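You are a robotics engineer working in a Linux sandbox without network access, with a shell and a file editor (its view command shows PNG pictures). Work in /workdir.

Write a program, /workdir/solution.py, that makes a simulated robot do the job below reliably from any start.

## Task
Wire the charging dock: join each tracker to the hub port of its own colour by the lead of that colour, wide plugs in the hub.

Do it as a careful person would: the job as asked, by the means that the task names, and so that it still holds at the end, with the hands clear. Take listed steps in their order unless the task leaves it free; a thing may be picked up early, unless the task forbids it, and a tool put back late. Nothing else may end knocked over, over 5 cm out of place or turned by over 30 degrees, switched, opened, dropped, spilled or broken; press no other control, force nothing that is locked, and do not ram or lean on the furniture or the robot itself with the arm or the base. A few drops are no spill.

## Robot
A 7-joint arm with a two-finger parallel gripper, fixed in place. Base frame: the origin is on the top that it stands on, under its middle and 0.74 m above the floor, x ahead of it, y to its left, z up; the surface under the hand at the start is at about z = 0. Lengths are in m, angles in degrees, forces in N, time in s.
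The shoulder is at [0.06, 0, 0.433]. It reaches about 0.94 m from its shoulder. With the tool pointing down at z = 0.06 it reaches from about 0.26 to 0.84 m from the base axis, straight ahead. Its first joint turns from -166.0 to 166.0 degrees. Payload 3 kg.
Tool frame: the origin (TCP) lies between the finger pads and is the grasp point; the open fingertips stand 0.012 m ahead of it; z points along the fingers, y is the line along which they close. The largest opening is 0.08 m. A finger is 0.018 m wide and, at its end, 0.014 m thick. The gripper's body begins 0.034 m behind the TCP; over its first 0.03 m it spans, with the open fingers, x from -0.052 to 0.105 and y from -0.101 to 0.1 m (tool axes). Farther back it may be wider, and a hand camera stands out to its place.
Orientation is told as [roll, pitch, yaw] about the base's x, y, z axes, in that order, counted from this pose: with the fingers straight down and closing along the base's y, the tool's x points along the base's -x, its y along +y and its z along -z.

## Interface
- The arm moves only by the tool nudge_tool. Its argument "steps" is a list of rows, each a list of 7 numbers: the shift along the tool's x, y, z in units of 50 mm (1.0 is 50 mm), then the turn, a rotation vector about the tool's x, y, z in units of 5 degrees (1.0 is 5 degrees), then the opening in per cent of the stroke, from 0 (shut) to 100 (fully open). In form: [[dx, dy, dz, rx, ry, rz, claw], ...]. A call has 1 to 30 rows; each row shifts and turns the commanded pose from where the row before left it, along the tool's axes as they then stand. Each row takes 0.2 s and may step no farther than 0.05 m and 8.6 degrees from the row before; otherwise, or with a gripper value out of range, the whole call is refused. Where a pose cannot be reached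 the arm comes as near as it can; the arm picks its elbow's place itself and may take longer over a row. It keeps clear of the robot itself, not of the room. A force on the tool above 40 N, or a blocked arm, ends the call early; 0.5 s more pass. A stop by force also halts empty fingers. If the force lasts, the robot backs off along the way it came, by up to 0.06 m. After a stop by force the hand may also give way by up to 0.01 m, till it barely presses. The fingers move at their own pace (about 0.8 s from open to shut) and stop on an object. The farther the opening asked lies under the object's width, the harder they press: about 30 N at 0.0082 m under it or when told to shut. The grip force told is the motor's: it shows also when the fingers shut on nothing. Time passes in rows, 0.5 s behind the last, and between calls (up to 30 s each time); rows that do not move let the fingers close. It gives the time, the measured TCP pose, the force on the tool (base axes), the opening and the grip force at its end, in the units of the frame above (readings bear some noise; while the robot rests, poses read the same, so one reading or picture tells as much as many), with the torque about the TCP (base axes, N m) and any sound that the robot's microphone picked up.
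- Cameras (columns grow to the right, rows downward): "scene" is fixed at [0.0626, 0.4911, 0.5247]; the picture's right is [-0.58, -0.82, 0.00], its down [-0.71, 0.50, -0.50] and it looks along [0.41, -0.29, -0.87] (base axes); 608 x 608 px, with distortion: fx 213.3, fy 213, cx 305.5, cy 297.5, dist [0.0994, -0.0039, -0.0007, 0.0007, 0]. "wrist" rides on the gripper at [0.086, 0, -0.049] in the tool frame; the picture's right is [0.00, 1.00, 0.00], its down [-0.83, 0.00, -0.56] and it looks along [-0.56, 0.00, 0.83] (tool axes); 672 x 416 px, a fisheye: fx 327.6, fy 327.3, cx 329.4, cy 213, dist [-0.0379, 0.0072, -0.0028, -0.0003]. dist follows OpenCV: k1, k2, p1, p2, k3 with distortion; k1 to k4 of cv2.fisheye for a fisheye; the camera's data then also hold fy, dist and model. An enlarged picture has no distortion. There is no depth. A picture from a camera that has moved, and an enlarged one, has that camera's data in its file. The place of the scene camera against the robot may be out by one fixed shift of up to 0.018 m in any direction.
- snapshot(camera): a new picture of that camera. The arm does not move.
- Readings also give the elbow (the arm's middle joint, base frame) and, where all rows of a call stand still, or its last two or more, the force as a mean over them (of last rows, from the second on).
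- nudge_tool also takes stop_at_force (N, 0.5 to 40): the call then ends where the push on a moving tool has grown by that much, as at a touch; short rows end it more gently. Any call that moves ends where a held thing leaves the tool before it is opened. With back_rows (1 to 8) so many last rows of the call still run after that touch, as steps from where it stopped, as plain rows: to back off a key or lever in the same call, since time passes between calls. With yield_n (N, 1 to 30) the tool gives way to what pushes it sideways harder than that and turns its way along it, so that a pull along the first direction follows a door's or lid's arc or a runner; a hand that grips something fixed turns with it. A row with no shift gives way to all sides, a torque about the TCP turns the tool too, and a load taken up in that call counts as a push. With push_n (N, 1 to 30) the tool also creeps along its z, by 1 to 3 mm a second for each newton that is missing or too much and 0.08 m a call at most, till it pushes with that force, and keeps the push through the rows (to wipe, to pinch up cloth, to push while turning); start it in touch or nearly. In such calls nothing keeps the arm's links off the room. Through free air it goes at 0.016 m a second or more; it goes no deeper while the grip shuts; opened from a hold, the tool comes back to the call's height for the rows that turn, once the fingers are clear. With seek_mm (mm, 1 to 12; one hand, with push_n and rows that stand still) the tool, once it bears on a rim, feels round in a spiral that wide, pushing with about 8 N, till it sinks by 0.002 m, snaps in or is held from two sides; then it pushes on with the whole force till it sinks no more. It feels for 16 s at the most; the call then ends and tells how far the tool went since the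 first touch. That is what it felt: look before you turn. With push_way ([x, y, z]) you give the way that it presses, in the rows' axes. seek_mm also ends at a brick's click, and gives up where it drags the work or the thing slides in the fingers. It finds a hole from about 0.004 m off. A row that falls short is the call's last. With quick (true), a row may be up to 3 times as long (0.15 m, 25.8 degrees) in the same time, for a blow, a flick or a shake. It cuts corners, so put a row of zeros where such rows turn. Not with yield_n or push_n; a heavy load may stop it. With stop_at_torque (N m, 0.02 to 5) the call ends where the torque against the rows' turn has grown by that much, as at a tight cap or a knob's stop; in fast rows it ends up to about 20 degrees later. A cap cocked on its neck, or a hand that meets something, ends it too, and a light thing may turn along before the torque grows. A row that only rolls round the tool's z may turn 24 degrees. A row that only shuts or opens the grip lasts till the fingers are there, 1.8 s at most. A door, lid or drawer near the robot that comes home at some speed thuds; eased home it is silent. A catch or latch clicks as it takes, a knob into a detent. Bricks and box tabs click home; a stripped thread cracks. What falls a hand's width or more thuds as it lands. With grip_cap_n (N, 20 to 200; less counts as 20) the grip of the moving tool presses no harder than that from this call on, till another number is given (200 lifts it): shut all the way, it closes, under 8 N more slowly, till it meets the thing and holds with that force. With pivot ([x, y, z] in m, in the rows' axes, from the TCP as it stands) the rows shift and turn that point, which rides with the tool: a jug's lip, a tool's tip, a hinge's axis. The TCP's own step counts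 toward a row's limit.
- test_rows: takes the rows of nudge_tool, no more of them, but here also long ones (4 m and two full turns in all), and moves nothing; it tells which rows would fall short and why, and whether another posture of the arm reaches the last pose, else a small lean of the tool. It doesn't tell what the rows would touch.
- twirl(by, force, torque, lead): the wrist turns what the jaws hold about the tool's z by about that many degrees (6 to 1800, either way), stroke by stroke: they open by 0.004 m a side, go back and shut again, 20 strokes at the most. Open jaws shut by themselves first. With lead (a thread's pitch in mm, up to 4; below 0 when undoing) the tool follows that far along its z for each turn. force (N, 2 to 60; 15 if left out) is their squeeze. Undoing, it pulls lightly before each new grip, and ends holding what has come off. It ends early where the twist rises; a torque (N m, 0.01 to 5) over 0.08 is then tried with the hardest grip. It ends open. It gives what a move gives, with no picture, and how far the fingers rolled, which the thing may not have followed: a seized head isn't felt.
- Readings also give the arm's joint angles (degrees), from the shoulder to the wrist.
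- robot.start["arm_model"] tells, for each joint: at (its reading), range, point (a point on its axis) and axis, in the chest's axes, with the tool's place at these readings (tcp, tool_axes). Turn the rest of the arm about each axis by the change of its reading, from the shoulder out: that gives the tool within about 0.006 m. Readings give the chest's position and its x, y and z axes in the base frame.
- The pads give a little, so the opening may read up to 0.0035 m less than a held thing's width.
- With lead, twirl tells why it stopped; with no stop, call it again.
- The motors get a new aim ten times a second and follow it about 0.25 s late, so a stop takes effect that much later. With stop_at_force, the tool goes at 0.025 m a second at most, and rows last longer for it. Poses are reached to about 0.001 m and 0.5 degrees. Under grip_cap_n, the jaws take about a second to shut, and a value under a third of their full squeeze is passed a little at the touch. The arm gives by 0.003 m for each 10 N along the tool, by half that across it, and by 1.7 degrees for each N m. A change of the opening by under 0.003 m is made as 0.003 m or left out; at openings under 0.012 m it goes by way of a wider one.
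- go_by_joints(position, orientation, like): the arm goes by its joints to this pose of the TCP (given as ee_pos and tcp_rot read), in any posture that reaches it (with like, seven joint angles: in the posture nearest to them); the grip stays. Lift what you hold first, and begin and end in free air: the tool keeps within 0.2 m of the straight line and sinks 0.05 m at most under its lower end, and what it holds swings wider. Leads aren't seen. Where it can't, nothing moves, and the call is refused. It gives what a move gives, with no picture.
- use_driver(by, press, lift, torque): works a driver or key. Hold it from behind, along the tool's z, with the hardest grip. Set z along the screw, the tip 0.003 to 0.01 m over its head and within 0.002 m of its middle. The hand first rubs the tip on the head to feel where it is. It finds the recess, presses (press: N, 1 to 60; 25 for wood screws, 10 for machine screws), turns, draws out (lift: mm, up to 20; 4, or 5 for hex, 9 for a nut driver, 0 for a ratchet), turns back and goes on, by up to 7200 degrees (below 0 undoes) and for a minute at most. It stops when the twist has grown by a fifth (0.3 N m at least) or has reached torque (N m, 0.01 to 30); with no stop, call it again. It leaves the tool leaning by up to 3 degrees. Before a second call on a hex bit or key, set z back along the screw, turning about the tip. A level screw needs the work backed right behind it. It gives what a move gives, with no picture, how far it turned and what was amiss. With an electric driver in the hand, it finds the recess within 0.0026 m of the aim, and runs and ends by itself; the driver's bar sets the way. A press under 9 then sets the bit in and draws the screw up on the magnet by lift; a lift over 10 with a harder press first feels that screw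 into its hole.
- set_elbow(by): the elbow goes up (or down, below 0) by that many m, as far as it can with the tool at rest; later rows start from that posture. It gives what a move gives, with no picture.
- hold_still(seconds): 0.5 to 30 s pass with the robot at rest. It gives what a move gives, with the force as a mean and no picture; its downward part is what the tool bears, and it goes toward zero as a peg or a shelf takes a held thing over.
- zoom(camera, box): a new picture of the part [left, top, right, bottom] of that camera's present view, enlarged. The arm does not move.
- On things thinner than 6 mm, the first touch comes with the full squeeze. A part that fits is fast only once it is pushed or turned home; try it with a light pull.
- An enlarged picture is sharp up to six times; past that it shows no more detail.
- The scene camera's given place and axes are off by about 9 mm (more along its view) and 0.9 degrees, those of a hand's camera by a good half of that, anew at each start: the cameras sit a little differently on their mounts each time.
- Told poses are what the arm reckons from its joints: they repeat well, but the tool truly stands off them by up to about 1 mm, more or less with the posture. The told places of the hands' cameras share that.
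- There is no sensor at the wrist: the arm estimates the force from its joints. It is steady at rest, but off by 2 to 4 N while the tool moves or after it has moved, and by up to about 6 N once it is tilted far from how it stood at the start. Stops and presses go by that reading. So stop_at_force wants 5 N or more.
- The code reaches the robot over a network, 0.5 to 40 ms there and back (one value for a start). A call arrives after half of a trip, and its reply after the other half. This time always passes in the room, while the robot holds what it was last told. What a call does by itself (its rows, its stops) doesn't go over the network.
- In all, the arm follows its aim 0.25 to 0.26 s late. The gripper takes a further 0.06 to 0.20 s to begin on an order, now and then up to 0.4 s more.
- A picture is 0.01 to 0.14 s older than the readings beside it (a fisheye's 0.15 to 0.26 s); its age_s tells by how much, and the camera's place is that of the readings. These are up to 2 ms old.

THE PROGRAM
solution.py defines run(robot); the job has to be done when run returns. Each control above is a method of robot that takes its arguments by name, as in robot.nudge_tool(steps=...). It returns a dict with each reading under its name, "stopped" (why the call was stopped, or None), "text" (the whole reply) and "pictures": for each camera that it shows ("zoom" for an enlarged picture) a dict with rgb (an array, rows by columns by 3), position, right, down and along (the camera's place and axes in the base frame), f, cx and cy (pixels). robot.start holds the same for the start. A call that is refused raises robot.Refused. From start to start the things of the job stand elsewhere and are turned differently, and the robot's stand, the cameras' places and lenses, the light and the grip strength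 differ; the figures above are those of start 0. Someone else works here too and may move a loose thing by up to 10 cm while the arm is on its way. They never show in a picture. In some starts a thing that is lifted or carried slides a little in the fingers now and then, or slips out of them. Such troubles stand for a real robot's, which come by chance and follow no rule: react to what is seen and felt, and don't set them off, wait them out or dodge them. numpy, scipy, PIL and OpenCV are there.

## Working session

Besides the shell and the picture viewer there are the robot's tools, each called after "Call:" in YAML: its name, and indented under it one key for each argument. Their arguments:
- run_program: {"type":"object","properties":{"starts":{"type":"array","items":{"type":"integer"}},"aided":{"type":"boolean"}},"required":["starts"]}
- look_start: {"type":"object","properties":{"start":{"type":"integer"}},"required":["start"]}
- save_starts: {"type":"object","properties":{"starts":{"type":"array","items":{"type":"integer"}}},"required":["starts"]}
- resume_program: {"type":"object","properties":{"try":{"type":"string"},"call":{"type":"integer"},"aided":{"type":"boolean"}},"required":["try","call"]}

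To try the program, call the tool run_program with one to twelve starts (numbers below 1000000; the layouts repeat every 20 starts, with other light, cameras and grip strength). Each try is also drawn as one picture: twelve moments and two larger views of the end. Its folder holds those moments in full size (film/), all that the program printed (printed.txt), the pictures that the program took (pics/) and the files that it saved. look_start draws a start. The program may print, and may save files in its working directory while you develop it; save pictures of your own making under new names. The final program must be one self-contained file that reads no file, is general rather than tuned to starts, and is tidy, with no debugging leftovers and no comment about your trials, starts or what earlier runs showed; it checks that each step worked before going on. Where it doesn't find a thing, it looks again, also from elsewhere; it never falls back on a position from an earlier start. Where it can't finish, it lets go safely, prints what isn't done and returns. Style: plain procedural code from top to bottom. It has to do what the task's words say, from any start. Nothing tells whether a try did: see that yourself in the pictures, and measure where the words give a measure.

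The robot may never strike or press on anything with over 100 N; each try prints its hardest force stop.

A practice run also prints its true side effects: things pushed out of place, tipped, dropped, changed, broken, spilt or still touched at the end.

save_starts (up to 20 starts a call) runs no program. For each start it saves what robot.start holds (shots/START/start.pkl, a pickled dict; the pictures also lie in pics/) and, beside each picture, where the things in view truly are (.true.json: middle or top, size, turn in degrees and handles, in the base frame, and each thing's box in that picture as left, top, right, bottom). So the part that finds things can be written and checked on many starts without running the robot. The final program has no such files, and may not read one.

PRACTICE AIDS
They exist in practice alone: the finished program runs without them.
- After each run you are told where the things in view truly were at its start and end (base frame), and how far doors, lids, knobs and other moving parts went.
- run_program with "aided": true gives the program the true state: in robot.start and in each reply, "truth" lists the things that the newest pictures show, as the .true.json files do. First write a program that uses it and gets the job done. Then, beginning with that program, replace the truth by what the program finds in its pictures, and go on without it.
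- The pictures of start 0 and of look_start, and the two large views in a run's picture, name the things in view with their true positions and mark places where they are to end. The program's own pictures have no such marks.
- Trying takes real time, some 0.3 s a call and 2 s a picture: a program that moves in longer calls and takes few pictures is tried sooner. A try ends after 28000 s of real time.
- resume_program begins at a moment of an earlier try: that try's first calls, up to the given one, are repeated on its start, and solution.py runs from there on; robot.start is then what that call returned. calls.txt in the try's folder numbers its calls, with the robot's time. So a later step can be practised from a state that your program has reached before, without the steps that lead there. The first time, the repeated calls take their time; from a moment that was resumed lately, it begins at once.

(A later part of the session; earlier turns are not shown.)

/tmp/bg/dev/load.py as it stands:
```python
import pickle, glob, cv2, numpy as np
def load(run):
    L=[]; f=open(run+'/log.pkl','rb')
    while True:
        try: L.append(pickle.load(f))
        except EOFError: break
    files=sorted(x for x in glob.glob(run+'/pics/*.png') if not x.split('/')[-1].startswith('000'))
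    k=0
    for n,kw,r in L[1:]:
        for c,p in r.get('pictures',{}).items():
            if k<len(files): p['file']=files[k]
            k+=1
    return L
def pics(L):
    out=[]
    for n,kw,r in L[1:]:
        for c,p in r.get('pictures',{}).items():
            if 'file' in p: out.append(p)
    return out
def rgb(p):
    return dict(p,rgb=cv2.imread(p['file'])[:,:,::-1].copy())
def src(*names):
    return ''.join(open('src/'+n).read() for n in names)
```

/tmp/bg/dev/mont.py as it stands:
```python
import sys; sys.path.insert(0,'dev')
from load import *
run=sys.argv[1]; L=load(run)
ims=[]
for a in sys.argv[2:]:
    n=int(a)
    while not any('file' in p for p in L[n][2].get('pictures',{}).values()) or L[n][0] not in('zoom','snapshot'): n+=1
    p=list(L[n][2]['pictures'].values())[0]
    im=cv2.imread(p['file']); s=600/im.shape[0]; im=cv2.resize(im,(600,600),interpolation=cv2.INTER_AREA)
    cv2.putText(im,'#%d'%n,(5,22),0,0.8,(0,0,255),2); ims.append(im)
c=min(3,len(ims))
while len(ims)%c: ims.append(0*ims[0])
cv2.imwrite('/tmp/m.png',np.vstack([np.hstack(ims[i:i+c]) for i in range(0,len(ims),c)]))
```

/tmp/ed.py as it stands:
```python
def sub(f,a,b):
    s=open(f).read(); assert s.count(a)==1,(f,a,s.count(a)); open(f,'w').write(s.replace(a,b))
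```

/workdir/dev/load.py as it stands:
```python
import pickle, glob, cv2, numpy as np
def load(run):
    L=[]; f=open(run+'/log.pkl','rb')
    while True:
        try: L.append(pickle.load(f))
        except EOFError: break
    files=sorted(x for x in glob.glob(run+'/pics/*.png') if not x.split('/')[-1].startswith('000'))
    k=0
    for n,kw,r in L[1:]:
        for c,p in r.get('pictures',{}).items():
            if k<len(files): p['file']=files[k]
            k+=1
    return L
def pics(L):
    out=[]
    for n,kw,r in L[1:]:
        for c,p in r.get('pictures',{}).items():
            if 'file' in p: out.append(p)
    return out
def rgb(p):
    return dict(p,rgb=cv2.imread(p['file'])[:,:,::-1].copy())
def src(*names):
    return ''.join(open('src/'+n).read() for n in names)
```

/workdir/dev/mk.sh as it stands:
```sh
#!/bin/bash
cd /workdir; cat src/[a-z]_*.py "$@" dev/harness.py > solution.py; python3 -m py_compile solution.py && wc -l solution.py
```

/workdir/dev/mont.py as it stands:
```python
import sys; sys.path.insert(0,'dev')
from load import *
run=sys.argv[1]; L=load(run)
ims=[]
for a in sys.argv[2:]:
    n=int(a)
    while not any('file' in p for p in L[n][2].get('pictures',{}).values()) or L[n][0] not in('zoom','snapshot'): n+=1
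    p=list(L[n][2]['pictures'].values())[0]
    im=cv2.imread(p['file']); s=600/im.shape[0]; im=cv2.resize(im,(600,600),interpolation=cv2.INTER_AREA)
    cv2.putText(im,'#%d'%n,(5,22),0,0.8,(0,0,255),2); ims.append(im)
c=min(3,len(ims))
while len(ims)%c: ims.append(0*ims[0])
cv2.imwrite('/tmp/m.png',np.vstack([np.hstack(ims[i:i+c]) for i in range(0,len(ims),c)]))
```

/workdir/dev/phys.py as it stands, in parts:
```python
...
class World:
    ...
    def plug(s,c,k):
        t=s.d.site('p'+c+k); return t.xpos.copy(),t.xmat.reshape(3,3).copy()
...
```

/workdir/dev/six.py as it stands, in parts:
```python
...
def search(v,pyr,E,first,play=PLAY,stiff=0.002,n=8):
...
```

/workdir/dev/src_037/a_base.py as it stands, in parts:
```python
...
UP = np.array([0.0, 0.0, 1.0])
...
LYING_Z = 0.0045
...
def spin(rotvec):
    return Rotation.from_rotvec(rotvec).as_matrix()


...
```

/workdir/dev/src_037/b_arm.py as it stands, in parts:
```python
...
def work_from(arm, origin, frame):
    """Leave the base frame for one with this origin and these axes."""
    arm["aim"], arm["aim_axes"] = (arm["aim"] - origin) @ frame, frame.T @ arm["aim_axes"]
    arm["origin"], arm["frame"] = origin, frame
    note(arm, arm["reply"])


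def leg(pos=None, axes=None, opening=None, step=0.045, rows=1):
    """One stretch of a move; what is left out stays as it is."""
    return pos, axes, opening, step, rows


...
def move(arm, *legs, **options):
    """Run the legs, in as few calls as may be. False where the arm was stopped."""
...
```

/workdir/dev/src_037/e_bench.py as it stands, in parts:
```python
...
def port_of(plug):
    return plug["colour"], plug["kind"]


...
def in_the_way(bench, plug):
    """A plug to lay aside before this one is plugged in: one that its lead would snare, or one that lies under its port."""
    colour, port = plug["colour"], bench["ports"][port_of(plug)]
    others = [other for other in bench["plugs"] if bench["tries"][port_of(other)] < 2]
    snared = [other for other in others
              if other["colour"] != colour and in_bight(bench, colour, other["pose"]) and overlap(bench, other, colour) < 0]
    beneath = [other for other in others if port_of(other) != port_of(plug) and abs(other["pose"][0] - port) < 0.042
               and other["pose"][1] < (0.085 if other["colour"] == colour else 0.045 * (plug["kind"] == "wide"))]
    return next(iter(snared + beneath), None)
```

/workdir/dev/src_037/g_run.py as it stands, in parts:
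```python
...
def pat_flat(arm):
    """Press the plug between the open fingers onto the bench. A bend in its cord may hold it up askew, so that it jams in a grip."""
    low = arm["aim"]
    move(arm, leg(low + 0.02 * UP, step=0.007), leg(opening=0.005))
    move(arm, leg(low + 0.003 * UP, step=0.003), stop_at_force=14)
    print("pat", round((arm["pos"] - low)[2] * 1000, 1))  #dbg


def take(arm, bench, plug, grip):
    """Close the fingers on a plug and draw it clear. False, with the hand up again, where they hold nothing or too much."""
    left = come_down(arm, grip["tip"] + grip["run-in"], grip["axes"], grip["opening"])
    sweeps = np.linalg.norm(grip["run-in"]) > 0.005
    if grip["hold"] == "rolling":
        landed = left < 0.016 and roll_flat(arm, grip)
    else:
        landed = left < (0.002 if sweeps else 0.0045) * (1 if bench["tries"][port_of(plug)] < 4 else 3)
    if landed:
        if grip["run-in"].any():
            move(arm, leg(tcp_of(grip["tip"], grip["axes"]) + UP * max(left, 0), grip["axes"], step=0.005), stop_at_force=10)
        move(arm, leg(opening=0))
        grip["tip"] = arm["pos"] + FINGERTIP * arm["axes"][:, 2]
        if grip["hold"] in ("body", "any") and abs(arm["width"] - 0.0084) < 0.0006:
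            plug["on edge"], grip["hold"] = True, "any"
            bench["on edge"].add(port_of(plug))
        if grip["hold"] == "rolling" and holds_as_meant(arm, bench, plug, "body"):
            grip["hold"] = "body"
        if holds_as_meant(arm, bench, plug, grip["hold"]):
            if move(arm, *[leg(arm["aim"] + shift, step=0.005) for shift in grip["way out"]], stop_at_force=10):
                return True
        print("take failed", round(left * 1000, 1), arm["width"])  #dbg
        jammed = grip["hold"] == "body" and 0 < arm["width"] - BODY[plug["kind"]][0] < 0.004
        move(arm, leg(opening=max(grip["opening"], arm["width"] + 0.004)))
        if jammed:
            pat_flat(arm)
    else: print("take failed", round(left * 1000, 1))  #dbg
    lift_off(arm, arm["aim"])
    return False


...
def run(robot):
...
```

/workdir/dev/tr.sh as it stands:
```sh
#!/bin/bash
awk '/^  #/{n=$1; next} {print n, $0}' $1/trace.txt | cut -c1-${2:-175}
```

```bash
cd /workdir; python3 dev/mont.py runs/038_start244 172 185 226 241 261 281; cp /tmp/m.png /tmp/m1.png; python3 dev/mont.py runs/038_start244 366 444 473 546 575 597; ls runs/038_start244
```

```text
calls.txt
film
film.png
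log.pkl
pics
printed.txt
solution.py
trace.txt
```

View /tmp/m1.png

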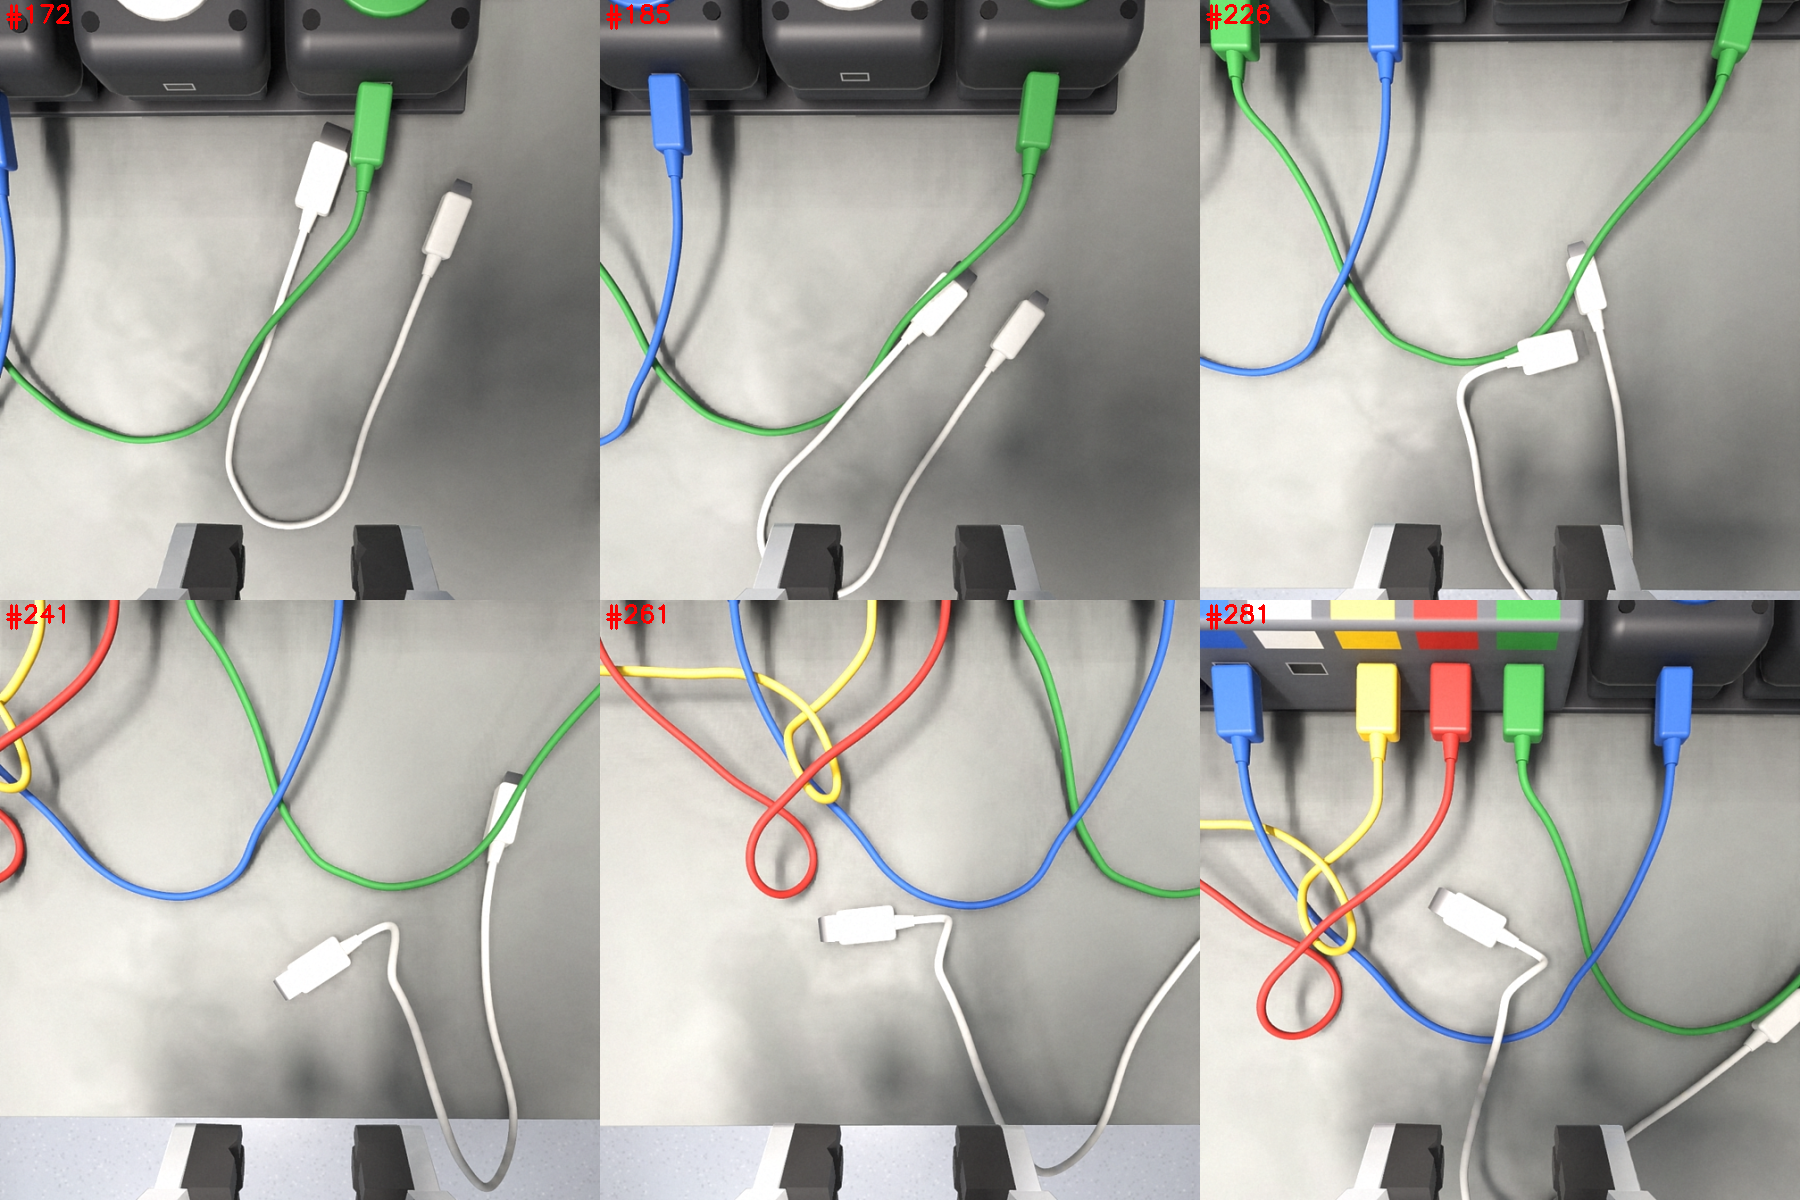

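View /tmp/m.png

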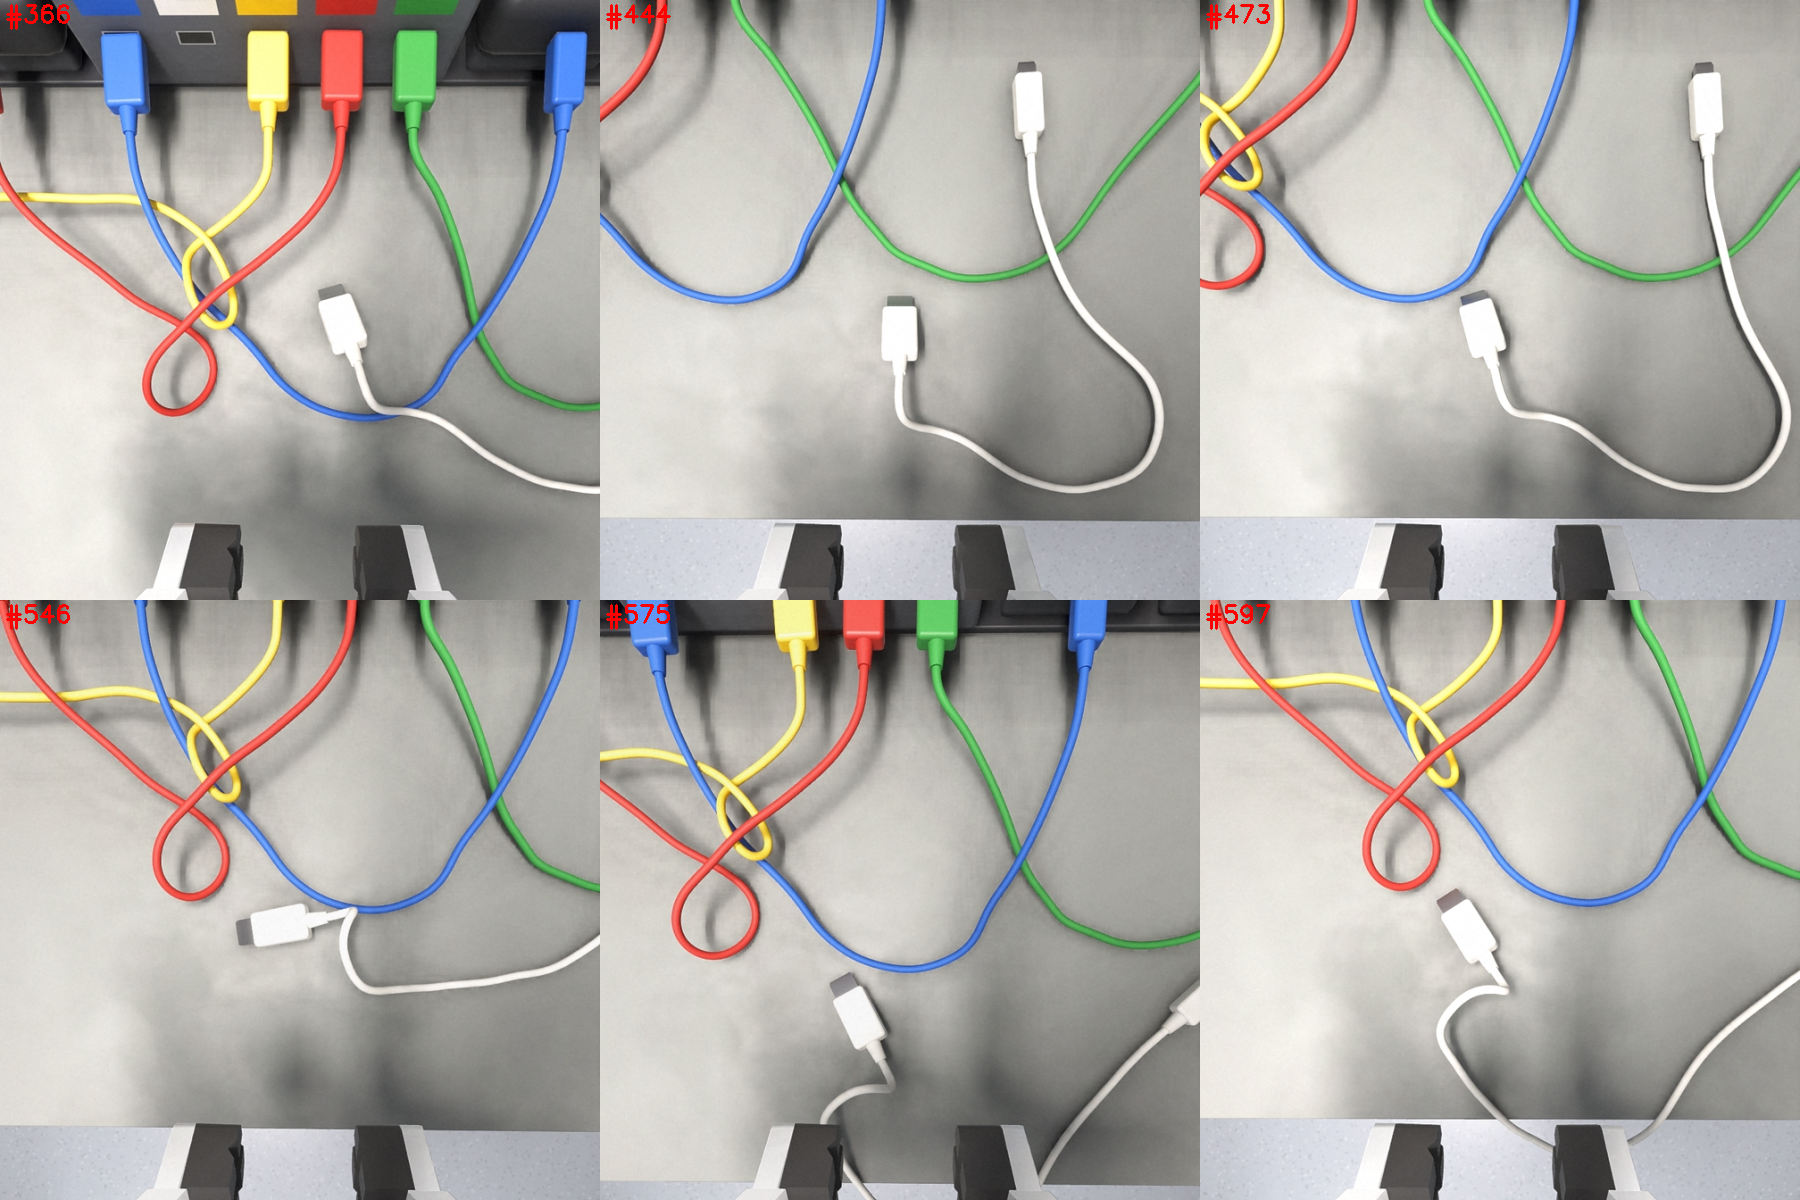

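```bash
cd /workdir; cat > dev/trouble.py <<'EOF'
import sys,re,subprocess,collections
for r in sys.argv[1:]:
    L=subprocess.run(['dev/tr.sh',r],capture_output=True,text=True).stdout.split('\n')
    seq=collections.OrderedDict(); cur=None
    for l in L:
        m=re.match(r'#\d+ ===== (\w+) (\w+) (.*)',l)
        if m:
            cur=seq.setdefault(m[1][0]+m[2][0],[]); x=re.search(r'\[(.*?)\]',m[3])
            cur.append(('(%d,%d)'%tuple(float(v) for v in x[1].split()) if x else m[3])); continue
        if cur is None: continue
        m=re.match(r'#\d+ grip (\w+) at (\S+).*run-in (\S+)',l)
        if m: cur[-1]+=m[1][:4]+(m[2] if m[1]=='cord' else '')+('>'+m[3] if int(m[3])>0 else '')
        m=re.match(r'#\d+ take failed (.*)',l)
        if m: cur[-1]+='!'+(str(round(float(m[1].split()[1])*1000)) if len(m[1].split())>1 else 'L')
        if 'put down' in l: cur[-1]+='_'
    print(r[5:], L[-2].split()[0], *['\n     %s: %s'%(k,' '.join(v)) for k,v in seq.items() if len(v)>2])
EOF
python3 dev/trouble.py runs/034* runs/035* runs/038* | cut -c1-330
```

```text
034_start181 #229 
     ww: (-217,53)coll>11!15 (-217,53)any_ (-183,59)coll
034_start182 #225
034_start185 #212
034_start188 #244 
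     ww: (-228,61)cord-24_ (-168,61)any_ (-122,168)coll
034_start190 #251 
     ww: (-243,97)coll>36!15 (-242,97)any_ (-198,61)coll
034_start192 #283 
     yn: (65,97)body proud!0 proud_ (199,70)body
034_start193 #594 
     ww: (-209,105)coll!0 (-214,105)cord-28_ (-191,65)coll_ (-106,93) (-93,111)cord-36_ (-21,182)coll!0 (-86,160)coll>12!14 (-89,158)any_ (-45,93)any_ (-108,171)coll (-54,279)cord-88 (-124,279)cord-120 (-124,278)cord-116 (-174,280)cord-148 (-148,279)cord-140 (-134,275)cord-124 (-137,278)cord-124 (-142,278)cord-136 (-144,281)cord
     wn: (-265,127)body unplug_ (-83,145)coll proud
034_start194 #326 
     wn: (-223,107)body>14!L (-221,107)cord-36_ (-160,140)coll>12 (-196,129)body>34!12 (-193,130)body>34_ (-120,104)body>34
034_start196 #373 
     ww: (-264,90)coll!0 (-264,90)coll!0 (-270,85)cord-56_ (-272,108)cord-36_ (-195,173)coll>23 (33,22)cord-76 (31,24)cord-80 (26,65)cord-20_ (-35,102)coll>36
034_start197 #654 
     rn: (156,66)cord-84 (94,98)cord-24_ (129,168)body 
     ww: (-240,43)cord-96 (-221,77)cord-44_ (-224,112)coll_ (-255,184)coll (16,36)cord-60!0 (-137,146) (18,32)cord-52_ (-52,86)any_ (-87,138)cord-88 (-108,96) (-104,96)cord-40_ (-81,162)coll>48!9 (-67,131)any_ (-113,175)coll>36!0 (-164,165)coll (23,18) (3,20)cord-64_ (-10,27) (-22,26)cord-28_ 
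     wn: (-261,104)body unplug_ (-206,178)body unplug_ (-134,162)body!14 (-144,152)roll
034_start198 #247
034_start199 #244
035_start201 #233 
     bn: (-129,69)roll!L (-195,126)roll!L (-188,124)body (-150,95)coll
035_start202 #249 
     yw: (165,38)body_ (252,61)body proud
035_start205 #281 
     ww: (-245,94)coll (40,30)cord-60_ (-34,103)any_ (6,174)any!0 (7,174)coll
035_start208 #245 
     ww: (-228,63)cord-20_ (-169,58)any_ (-122,168)coll
035_start213 #233
035_start214 #403 
     bn: (-186,19)body_ (-134,115)body proud proud!11 proud!0 proud!0 proud!11 proud!0 proud!0 proud!11 proud!0
035_start216 #267 
     wn: (-224,115)body>34_ (-134,87)coll>12 proud
035_start217 #320 
     yw: (141,78)body (162,58)cord-56_ (244,62)body 
     wn: (-213,91)coll (-182,8)cord-20_ (-156,75)body
035_start218 #229
035_start219 #234
035_start233 #238
035_start237 #370 
     bn: (-180,20)body_ (-146,103)body proud 
     rn: (158,66)cord-88 (91,96)cord-24_ (133,170)body 
     ww: (-239,44)cord-96 (-223,90) (-214,76)cord-28!0 (-209,67)any_ (-125,67)coll_ (-8,92)coll
038_start240 #377 
     bw: (-133,108)body (-37,34)coll!L (-28,27)coll!0 (-35,23)cord-84 (4,75)body 
     bn: (-216,86)cord-56_ (-116,187)any!L (-76,185)cord-96!0 (-97,73)body_ (-50,128)roll!9 (-56,124)body!14 (-56,117)cord-28_ (-38,140)roll
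038_start243 #229
038_start244 #680 
     gw: (63,98) (62,97) (63,97)body>34_ (-79,138)coll 
     ww: (-242,24)cord-116 (-226,85)cord-32!3 (-221,90)cord-88 (-182,142)cord-60_ (-186,144)cord-32_ (-111,186)coll>24!15 (-128,178)any_ (5,163)coll>36!15 (0,163)any_ (-37,96)coll!0 (-33,110)coll>12!0 (-31,110) (-33,109)any!0 (-33,110)any_ (-124,171)coll!0 (-124,171)coll!0 (-124,170)any_ (-78,169)coll!0 (-78,167)any!0 (-79,167)c
     wn: (-184,139)coll proud!0 proud!0 proud_ (-142,71)body unplug_ (-182,65)body unplug_
038_start246 #263 
     bn: (-213,18)cord-64_ (-86,93)cord-32_ (-89,146)body
038_start247 #233
038_start249 #257
038_start250 #271 
     gn: (8,35)body (-271,100)body!L (-271,100)body!L (-270,100)body 
     ww: (-244,98)coll>36!15 (-238,94)any_ (-198,61)coll
038_start251 #264
038_start252 #245 
     gw: (-36,47)body proud!0 proud_ (-36,86)body
038_start253 #228
038_start254 #238
038_start255 #259 
     yn: (81,20)body proud!0 proud_ (258,178)body
```

```bash
cd /workdir; cat > /tmp/under.py <<'EOF'
import sys,re,subprocess,glob
P={'g':-262,'w':-190,'b':-118,'r':118,'y':190}
rows=[]
for r in sorted(glob.glob('runs/02[2-5]_*')+glob.glob('runs/03[458]_*')):
    try: L=subprocess.run(['dev/tr.sh',r,'600'],capture_output=True,text=True).stdout.split('\n')
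    except: continue
    s=[l for l in L if ' survey ' in l]
    if not s: continue
    pl=eval(s[0].split('survey')[1])
    order=[]; cnt={}
    for l in L:
        m=re.match(r'#\d+ ===== (\w+) (\w+)',l)
        if m: cnt[m[1][0]+m[2][0]]=cnt.get(m[1][0]+m[2][0],0)+1
        m=re.match(r'#\d+ seat (\w+) narrow',l)
        if m and m[1][0] not in order: order.append(m[1][0])
    out=[]
    for n,sc,x,y,a in pl:
        for c,px in P.items():
            if c!=n[0] and abs(x-px)<50 and y<100 and c in order and (n[0] not in order or order.index(c)<order.index(n[0])): out.append('%s(%d,%d) under %s: %d'%(n,x-px,y,c,cnt.get(n,0)))
    rows.append((int(r.split('start')[1])%20,r[5:],''.join(order),out))
for r in sorted(rows): print(*r)
EOF
python3 /tmp/under.py
```

```text
0 022_start100 gybrw ['ww(28,57) under g: 2', 'wn(-32,52) under g: 5']
0 023_start120 gybrw ['ww(26,56) under g: 1', 'wn(-34,51) under g: 3']
0 024_start140 gybrw ['ww(27,57) under g: 2', 'wn(-33,52) under g: 2']
0 038_start240 gyrwb ['ww(26,57) under g: 2', 'wn(-34,52) under g: 1']
1 025_start161 gybrw ['rw(42,52) under y: 1', 'rn(-17,59) under y: 1', 'ww(44,53) under g: 6', 'wn(-16,57) under g: 1']
1 034_start181 gybrw ['rw(43,52) under y: 1', 'rn(-17,60) under y: 1', 'ww(44,53) under g: 3', 'wn(-16,57) under g: 1']
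1 035_start201 gybrw ['rw(42,53) under y: 1', 'rn(-17,60) under y: 1', 'ww(44,53) under g: 1', 'wn(-16,57) under g: 1']
2 022_start102 grybw ['yw(48,38) under r: 1', 'yn(-12,47) under r: 3']
2 023_start122 gyrw ['bn(-2,83) under w: 20']
2 024_start142 gyrbw []
2 025_start162 gyrbw []
2 034_start182 gyrbw []
2 035_start202 gyrbw []
3 025_start163 gybrw ['rw(11,66) under y: 1', 'rn(-41,95) under y: 1', 'ww(14,97) under g: 1', 'wn(-44,80) under g: 2']
3 038_start243 gybrw ['rw(10,67) under y: 1', 'rn(-42,96) under y: 1', 'ww(14,97) under g: 1', 'wn(-44,80) under g: 1']
4 025_start164 ygbrw ['rw(13,62) under y: 1', 'rn(-44,80) under y: 1', 'ww(18,26) under g: 4', 'wn(-38,45) under g: 2']
4 038_start244 ygbrw ['rw(14,62) under y: 1', 'rn(-43,80) under y: 2', 'ww(20,25) under g: 29', 'wn(-37,45) under g: 8']
5 024_start145 gybrw ['rw(22,58) under y: 5', 'rn(-37,54) under y: 1', 'ww(16,94) under g: 1', 'wn(-37,66) under g: 1']
5 034_start185 gybrw ['rw(22,59) under y: 1', 'rn(-38,55) under y: 1', 'ww(17,94) under g: 1', 'wn(-37,66) under g: 1']
5 035_start205 gybrw ['rw(23,58) under y: 1', 'rn(-37,53) under y: 1', 'ww(16,94) under g: 5', 'wn(-37,66) under g: 1']
6 025_start166 gybrw ['rn(2,26) under y: 4', 'ww(-5,81) under g: 1']
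6 038_start246 gybrw ['rn(2,26) under y: 2', 'ww(-5,81) under g: 1']
7 022_start107 gybrw ['rw(6,74) under y: 1', 'rn(-39,30) under y: 1', 'wn(32,41) under g: 1']
7 025_start167 gybrw ['rw(7,73) under y: 1', 'rn(-38,29) under y: 1', 'wn(32,42) under g: 3']
7 038_start247 gybrw ['rw(6,73) under y: 1', 'rn(-38,29) under y: 1', 'wn(31,41) under g: 1']
8 023_start128 gyrb ['ww(35,63) under g: 2', 'wn(-22,42) under g: 19']
8 024_start148 gyrbw ['ww(34,63) under g: 5', 'wn(-22,42) under g: 3']
8 025_start168 gyrbw ['ww(34,64) under g: 3', 'wn(-23,43) under g: 1']
8 034_start188 gyrbw ['ww(34,62) under g: 3', 'wn(-22,41) under g: 1']
8 035_start208 gyrbw ['ww(34,63) under g: 3', 'wn(-23,42) under g: 1']
9 022_start109 gybrw ['rw(27,89) under y: 1', 'rn(-32,95) under y: 1', 'ww(21,68) under g: 1', 'wn(-30,36) under g: 6']
9 024_start149 gybrw ['rw(28,90) under y: 1', 'rn(-32,95) under y: 1', 'ww(21,68) under g: 2', 'wn(-30,36) under g: 1']
9 025_start169 gybrw ['rw(29,89) under y: 1', 'rn(-30,95) under y: 1', 'ww(22,70) under g: 2', 'wn(-29,38) under g: 3']
9 038_start249 gybrw ['rw(28,89) under y: 1', 'rn(-32,95) under y: 1', 'ww(20,69) under g: 2', 'wn(-30,37) under g: 2']
10 023_start130 gybrw ['rw(7,77) under y: 1', 'ww(18,98) under g: 3', 'wn(-41,85) under g: 1']
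10 034_start190 gbyrw ['rw(7,76) under y: 1', 'ww(18,98) under g: 3', 'wn(-41,86) under g: 1']
10 038_start250 gbyrw ['rw(7,77) under y: 1', 'ww(18,99) under g: 3', 'wn(-42,86) under g: 1']
11 023_start131 gybrw ['rn(-8,92) under y: 1', 'ww(11,53) under g: 3', 'wn(-47,40) under g: 1']
11 038_start251 gybrw ['rn(-7,92) under y: 1', 'ww(12,54) under g: 2', 'wn(-46,41) under g: 1']
12 025_start172 gybrw ['rw(42,91) under y: 1', 'rn(-10,56) under y: 7']
12 034_start192 gybrw ['rw(41,92) under y: 1', 'rn(-11,57) under y: 2']
12 038_start252 gybrw ['rw(43,92) under y: 1', 'rn(-10,57) under y: 1']
13 023_start133 gyrbw []
13 025_start173 gyrbw []
13 034_start193 gyrbw []
13 035_start213 gyrbw []
13 035_start233 gyrbw []
13 038_start253 gyrbw []
14 022_start114 gybwr ['wn(-34,91) under g: 2']
14 023_start134 gybrw ['wn(-33,91) under g: 2']
14 024_start154 gyrbw ['wn(-33,92) under g: 2']
14 034_start194 gybrw ['wn(-34,93) under g: 6']
14 035_start214 gybrw ['wn(-33,92) under g: 2']
14 038_start254 gybrw ['wn(-34,92) under g: 1']
15 022_start115 gybrw ['rn(-6,62) under y: 1']
15 023_start135 gybrw ['rn(-6,62) under y: 1']
15 024_start155 gybrw ['rn(-6,62) under y: 1']
15 038_start255 gybrw ['rn(-5,62) under y: 1']
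16 022_start116 gybrw ['ww(-3,91) under g: 1']
16 023_start136 gybrw ['ww(-3,93) under g: 1']
16 024_start156 gybrw ['ww(-3,92) under g: 1']
16 025_start176 gybrw ['ww(-5,90) under g: 1']
16 034_start196 gybrw ['ww(-3,91) under g: 9']
16 035_start216 gybrw ['ww(-4,92) under g: 1']
17 022_start117 gybrw ['ww(22,45) under g: 4', 'wn(-34,65) under g: 3']
17 024_start157 gybrw ['ww(23,45) under g: 4', 'wn(-34,65) under g: 2']
17 034_start197 gybrw ['ww(21,45) under g: 19', 'wn(-35,65) under g: 6']
17 035_start217 gybrw ['ww(22,44) under g: 2', 'wn(-34,65) under g: 3']
17 035_start237 gybrw ['ww(22,45) under g: 6', 'wn(-35,65) under g: 1']
18 022_start118 gyrbw []
18 023_start138 gyrbw []
18 024_start158 gyrbw []
18 034_start198 gyrbw []
18 035_start218 gyrbw []
19 025_start179 ygbrw ['wn(-11,95) under g: 2']
19 034_start199 ygbrw ['wn(-11,96) under g: 2']
19 035_start219 ygbrw ['wn(-11,95) under g: 1']
```

```bash
cd /workdir; cat > /tmp/e2.py <<'EOF'
import sys; sys.path.insert(0,'/tmp')
from ed import sub
f='src/g_run.py'
sub(f,'''    """Press the plug between the open fingers onto the bench. A bend in its cord may hold it up askew, so that it jams in a grip."""
    low = arm["aim"]
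    move(arm, leg(low + 0.02 * UP, step=0.007), leg(opening=0.005))
''','''    """Press the plug between the open fingers onto the bench.

    A bend in its cord may hold it up askew, so that it jams in a grip, or with its collar above the pads."""
    low = arm["aim"]
    move(arm, leg(low + 0.035 * UP, step=0.009), leg(opening=0.001))
''')
sub(f,'''        move(arm, leg(opening=max(grip["opening"], arm["width"] + 0.004)))
        if jammed:
''','''        reared = grip["hold"] == "collar" and arm["width"] < 0.0004 and plug["pose"][2] == LYING_Z
        move(arm, leg(opening=max(grip["opening"], arm["width"] + 0.004)))
        if jammed or reared:
''')
sub('src/e_bench.py','''(0.085 if other["colour"] == colour else 0.045 * (plug["kind"] == "wide"))]''','''(0.085 if other["colour"] == colour else 0.05 * ("wide" in (plug["kind"], other["kind"])))]''')
EOF
python3 /tmp/e2.py; dev/tr.sh runs/038_start244 | grep calibration | tail -1; grep -n 'LYING_Z' src/d_plugs.py
```

```text
#14 calibration [  2.1    1.44  -6.26   0.46 -10.79  -5.98  10.42] [374.79 271.09   0.58  -2.18] 0.34 [60, 60, 63, 208, 208, 21, 52]
156:        poses = np.c_[point[:2] + shifts[:, None] * np.c_[np.cos(turns), np.sin(turns)], 0 * turns + LYING_Z, turns]
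```

```bash
cd /workdir; sed -i 's/plug\["pose"\]\[2\] == LYING_Z/plug["pose"][2] < 2 * LYING_Z/' src/g_run.py
cat > dev/y2.py <<'EOF'

PORTS={('green','wide'):-0.058,('red','wide'):-0.029,('yellow','wide'):0,('white','wide'):0.029,('blue','wide'):0.058,('green','narrow'):-0.262,('white','narrow'):-0.19,('blue','narrow'):-0.118,('red','narrow'):0.118,('yellow','narrow'):0.19}
CAL=([2.1,1.44,-6.26,0.46,-10.79,-5.98,10.42],[374.79,271.09,0.58,-2.18]); LOOSE_PORTS=[('white','wide'),('white','narrow')]
def find_ports(arm):
    m,p=(np.array(a)/1000 for a in CAL); arm['mount']=m; work_from(arm,p[:3],spin(UP*p[3])); return PORTS
_first_look=first_look
def first_look(arm,ports):
    bench=_first_look(arm,ports); bench['seated']=set(ports)-set(LOOSE_PORTS); bench['limits']={p:0.018*(p not in LOOSE_PORTS) for p in ports}; bench['plugs']=[p for p in bench['plugs'] if port_of(p) in LOOSE_PORTS]; bench['overlaps']=set()
    bench['moved']=LOOSE_PORTS[0]
    return bench
LIMIT=900
EOF
dev/mk.sh dev/y2.py
```

```text
1843 solution.py
```

Call:
resume_program:
  try: "038_start244"
  call: 442

```text
start 244: the program ran to its end; ended at 782 s after 79 calls; force stops 1, the hardest at 40 N; side effects: none; picture: runs/039_start244/film.png
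truly, at the start (base frame, m): red lead middle [0.58, 0.437, 0.002]; wide red plug middle [0.579, 0.333, 0.005], turned 163.0 degrees; narrow red plug middle [0.522, 0.352, 0.005], turned 163.0 degrees; yellow lead middle [0.419, 0.416, 0.004]; wide yellow plug middle [0.467, 0.322, 0.005], turned -168.0 degrees; narrow yellow plug middle [0.408, 0.315, 0.005], turned -172.0 degrees; green lead middle [0.355, 0.471, 0.004]; wide green plug middle [0.347, 0.373, 0.005], turned 155.0 degrees; narrow green plug middle [0.292, 0.385, 0.005], turned 160.0 degrees; blue lead middle [0.236, 0.417, 0.002]; wide blue plug middle [0.274, 0.32, 0.005], turned -176.0 degrees; narrow blue plug middle [0.214, 0.317, 0.005], turned -176.0 degrees; white lead middle [0.137, 0.4, 0.002]; wide white plug middle [0.132, 0.296, 0.005], turned 161.0 degrees; narrow white plug middle [0.076, 0.317, 0.005], turned 161.0 degrees; cooler middle [-0.058, 0.443, 0.053], turned 180.0 degrees
truly, at the end (base frame, m): red lead middle [0.418, 0.365, 0.02]; wide red plug middle [0.346, 0.284, 0.034], turned 180.0 degrees; narrow red plug middle [0.493, 0.286, 0.034], turned -180.0 degrees; yellow lead middle [0.448, 0.338, 0.021]; wide yellow plug middle [0.374, 0.285, 0.034], turned -176.0 degrees; narrow yellow plug middle [0.565, 0.286, 0.034], turned -180.0 degrees; green lead middle [0.216, 0.368, 0.016]; wide green plug middle [0.317, 0.285, 0.034], turned 179.0 degrees; narrow green plug middle [0.113, 0.286, 0.034], turned 180.0 degrees; blue lead middle [0.344, 0.375, 0.015]; wide blue plug middle [0.432, 0.285, 0.033], turned -178.0 degrees; narrow blue plug middle [0.258, 0.287, 0.033], turned 178.0 degrees; white lead middle [0.293, 0.366, 0.022]; wide white plug middle [0.404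, 0.285, 0.033], turned -180.0 degrees; narrow white plug middle [0.185, 0.287, 0.033], turned -180.0 degrees; cooler middle [-0.058, 0.443, 0.053], turned 180.0 degrees
All five leads are plugged in.
real s 197 cpu 20.8
```

```bash
cd /workdir; dev/tr.sh runs/039_start244 | cut -c1-170; python3 dev/mont.py runs/039_start244 $(dev/tr.sh runs/039_start244 | grep -E '===== white wide|in hand wide' | cut -d' ' -f1 | tr -d '#' | head -6)
```

```text
 {('green', 'wide'): -0.058, ('red', 'wide'): -0.029, ('yellow', 'wide'): 0, ('white', 'wide'): 0.029, ('blue', 'wide'): 0.058, ('green', 'narrow'): -0.262, ('white', 'na
#6 survey [('rw', 0.45, 106, 18, 7), ('rn', 0.5, -26, 17, 4), ('yw', 0.55, 191, 18, 12), ('yn', 0.44, 2, 18, -7), ('gw', 0.47, -265, 17, -1), ('gn', 0.5, -63, 18, 1), ('b
#8 ===== white wide 0.87 [-123.5  170.5] -1 False 0.31
#9 grip collar at -23 tilt 7 turn 0 roll 0 open 12 run-in -2 out [0. 0.] price 0.50 refused 0
#13 take failed 0.0 0.0
#16 pat 5.3
#19 ===== white wide 0.98 [-136.   165.2] -12 False 0.4
#20 grip collar at -23 tilt 7 turn 0 roll 0 open 12 run-in -2 out [1. 7.] price 2.50 refused 0
#28 in hand wide 0.55 [ -0.4   0.5   0.  -35.6   0.  -12.9] 0.73 [  -1.1   -0.4    6.   -10.2 -373.1  -69.4]
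#28 in hand narrow 0.35 [   2.4    8.4    0.    45.4    0.  -157.4] 0.44 [  0.2  -7.   13.9 -35.8 -22.7  42. ]
#30 press True True 0.0047 [0.2, 20.2, -2.9]
#35 seat white wide 0.98 [-0.2 -0.4  0.  16.6]
#37 ===== white narrow 0.93 [-185.3   48.3] -46 False -0.33
#38 grip body at 0 tilt 14 turn 0 roll 8 open 18 run-in 0 out [0. 0.] price 0.24 refused 0
#43 in hand narrow 0.46 [-0.4  1.9  0.  -5.5  0.  -0.1] 0.51 [-0.4  0.   2.  -9.7 66.9  0.3]
#45 press False True 0.0115 [-2.8, 18.8, -4.7]
#50 seat white narrow 0.92 [ 0.1 -1.1  0.  -4.6]
#52 seat green narrow 0.78 [-0.6 -2.1  0.  -1.2]
#52 seat white narrow 0.7 [ 0.1 -1.1  0.  14.3]
#54 seat blue narrow 0.75 [  1.6  -0.    0.  -45.2]
#54 seat blue wide 0.92 [-1.4 -0.2  0.  43.3]
#54 seat green wide 0.93 [  0.3  -0.8   0.  -19.9]
#54 seat red wide 0.8 [-0.1 -0.9  0.  -1.6]
#54 seat white wide 0.69 [ 0.1 -0.5  0.  19.3]
#54 seat yellow wide 0.78 [-1.4 -0.3  0.  39.3]
#56 seat red narrow 0.68 [ -1.9   0.9   0.  155.1]
#56 seat yellow narrow 0.65 [-0.2  1.1  0.   1.5]
#58 seat red narrow 0.7 [ -2.8   0.6   0.  169.4]
#60 seat red narrow 0.7 [ -2.7   0.2   0.  168.5]
#60 ===== red narrow proud
#66 press False True 0.005 [2.7, 35.5, -1.1]
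#71 seat red narrow 0.72 [-0.7 -0.1  0.   2.6]
#73 seat red narrow 0.65 [ 0.9 -1.8  0.   8.4]
#73 seat yellow narrow 0.61 [ 0.1 -0.8  0.  -5.3]
#75 seat blue narrow 0.72 [  1.8  -0.5   0.  -45.6]
#75 seat blue wide 0.93 [-0.6 -0.8  0.  51.9]
#75 seat green wide 0.93 [  0.9  -1.4   0.  -20.7]
#75 seat red wide 0.77 [ 0.5 -1.5  0.  -1.1]
#75 seat white wide 0.65 [ 1.2 -1.   0.  31. ]
#75 seat yellow wide 0.8 [-0.7 -0.7  0.  53.4]
#77 seat green narrow 0.77 [-0.4 -1.8  0.  -1.3]
#77 seat white narrow 0.68 [ 0.6 -0.4  0.  23.3]
#79 All five leads are plugged in.
```

View /tmp/m.png

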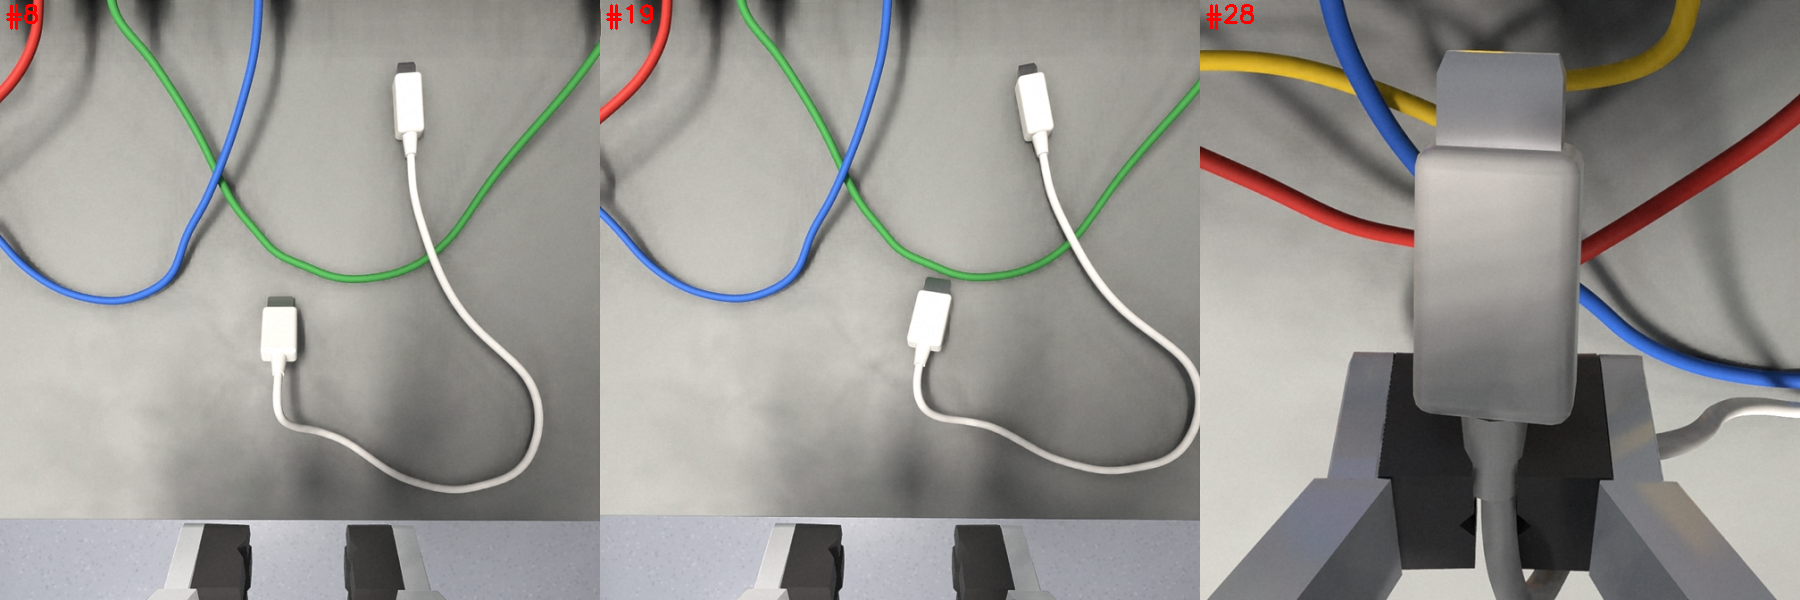

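```bash
cd /workdir; cat > /tmp/e3.py <<'EOF'
import sys; sys.path.insert(0,'/tmp')
from ed import sub
f='src/g_run.py'
sub(f,'''def take(arm, bench, plug, grip):''','''def catch_higher(arm, grip):
    """A bend in its cord may hold a plug's collar up above the pads. Close higher up, and bear it down till the plug lies flat."""
    low = arm["aim"]
    move(arm, leg(opening=grip["opening"]), leg(low + 0.014 * UP, step=0.007), leg(), leg(opening=0))
    print("higher", arm["width"])  #dbg
    move(arm, leg(low, step=0.003), stop_at_force=10)


def take(arm, bench, plug, grip):''')
sub(f,'''        move(arm, leg(opening=0))
        grip["tip"] =''','''        move(arm, leg(opening=0))
        on_the_bench = plug["pose"][2] < 2 * LYING_Z
        if grip["hold"] == "collar" and arm["width"] < 0.0004 and on_the_bench:
            catch_higher(arm, grip)
        grip["tip"] =''')
sub(f,'''arm["width"] < 0.0004 and plug["pose"][2] < 2 * LYING_Z
        move(arm, leg(opening=max(''','''arm["width"] < 0.0035 and on_the_bench
        move(arm, leg(opening=max(''')
EOF
python3 /tmp/e3.py; dev/mk.sh dev/y2.py
```

```text
1854 solution.py
```

Call:
resume_program:
  try: "038_start244"
  call: 442

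```text
start 244: the program ran to its end; ended at 781 s after 72 calls; force stops 0; side effects: none; picture: runs/040_start244/film.png
truly, at the start (base frame, m): red lead middle [0.58, 0.437, 0.002]; wide red plug middle [0.579, 0.333, 0.005], turned 163.0 degrees; narrow red plug middle [0.522, 0.352, 0.005], turned 163.0 degrees; yellow lead middle [0.419, 0.416, 0.004]; wide yellow plug middle [0.467, 0.322, 0.005], turned -168.0 degrees; narrow yellow plug middle [0.408, 0.315, 0.005], turned -172.0 degrees; green lead middle [0.355, 0.471, 0.004]; wide green plug middle [0.347, 0.373, 0.005], turned 155.0 degrees; narrow green plug middle [0.292, 0.385, 0.005], turned 160.0 degrees; blue lead middle [0.236, 0.417, 0.002]; wide blue plug middle [0.274, 0.32, 0.005], turned -176.0 degrees; narrow blue plug middle [0.214, 0.317, 0.005], turned -176.0 degrees; white lead middle [0.137, 0.4, 0.002]; wide white plug middle [0.132, 0.296, 0.005], turned 161.0 degrees; narrow white plug middle [0.076, 0.317, 0.005], turned 161.0 degrees; cooler middle [-0.058, 0.443, 0.053], turned 180.0 degrees
truly, at the end (base frame, m): red lead middle [0.418, 0.365, 0.02]; wide red plug middle [0.346, 0.284, 0.034], turned 180.0 degrees; narrow red plug middle [0.493, 0.286, 0.034], turned -180.0 degrees; yellow lead middle [0.45, 0.339, 0.02]; wide yellow plug middle [0.376, 0.285, 0.034], turned 179.0 degrees; narrow yellow plug middle [0.565, 0.286, 0.034], turned 180.0 degrees; green lead middle [0.216, 0.368, 0.016]; wide green plug middle [0.317, 0.285, 0.034], turned 179.0 degrees; narrow green plug middle [0.113, 0.286, 0.034], turned 180.0 degrees; blue lead middle [0.344, 0.375, 0.016]; wide blue plug middle [0.432, 0.285, 0.033], turned -178.0 degrees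; narrow blue plug middle [0.258, 0.287, 0.033], turned 178.0 degrees; white lead middle [0.294, 0.364, 0.024]; wide white plug middle [0.404, 0.285, 0.034], turned 179.0 degrees; narrow white plug middle [0.184, 0.287, 0.035], turned -178.0 degrees; cooler middle [-0.058, 0.443, 0.053], turned 180.0 degrees
All five leads are plugged in.
real s 200 cpu 21.4
```

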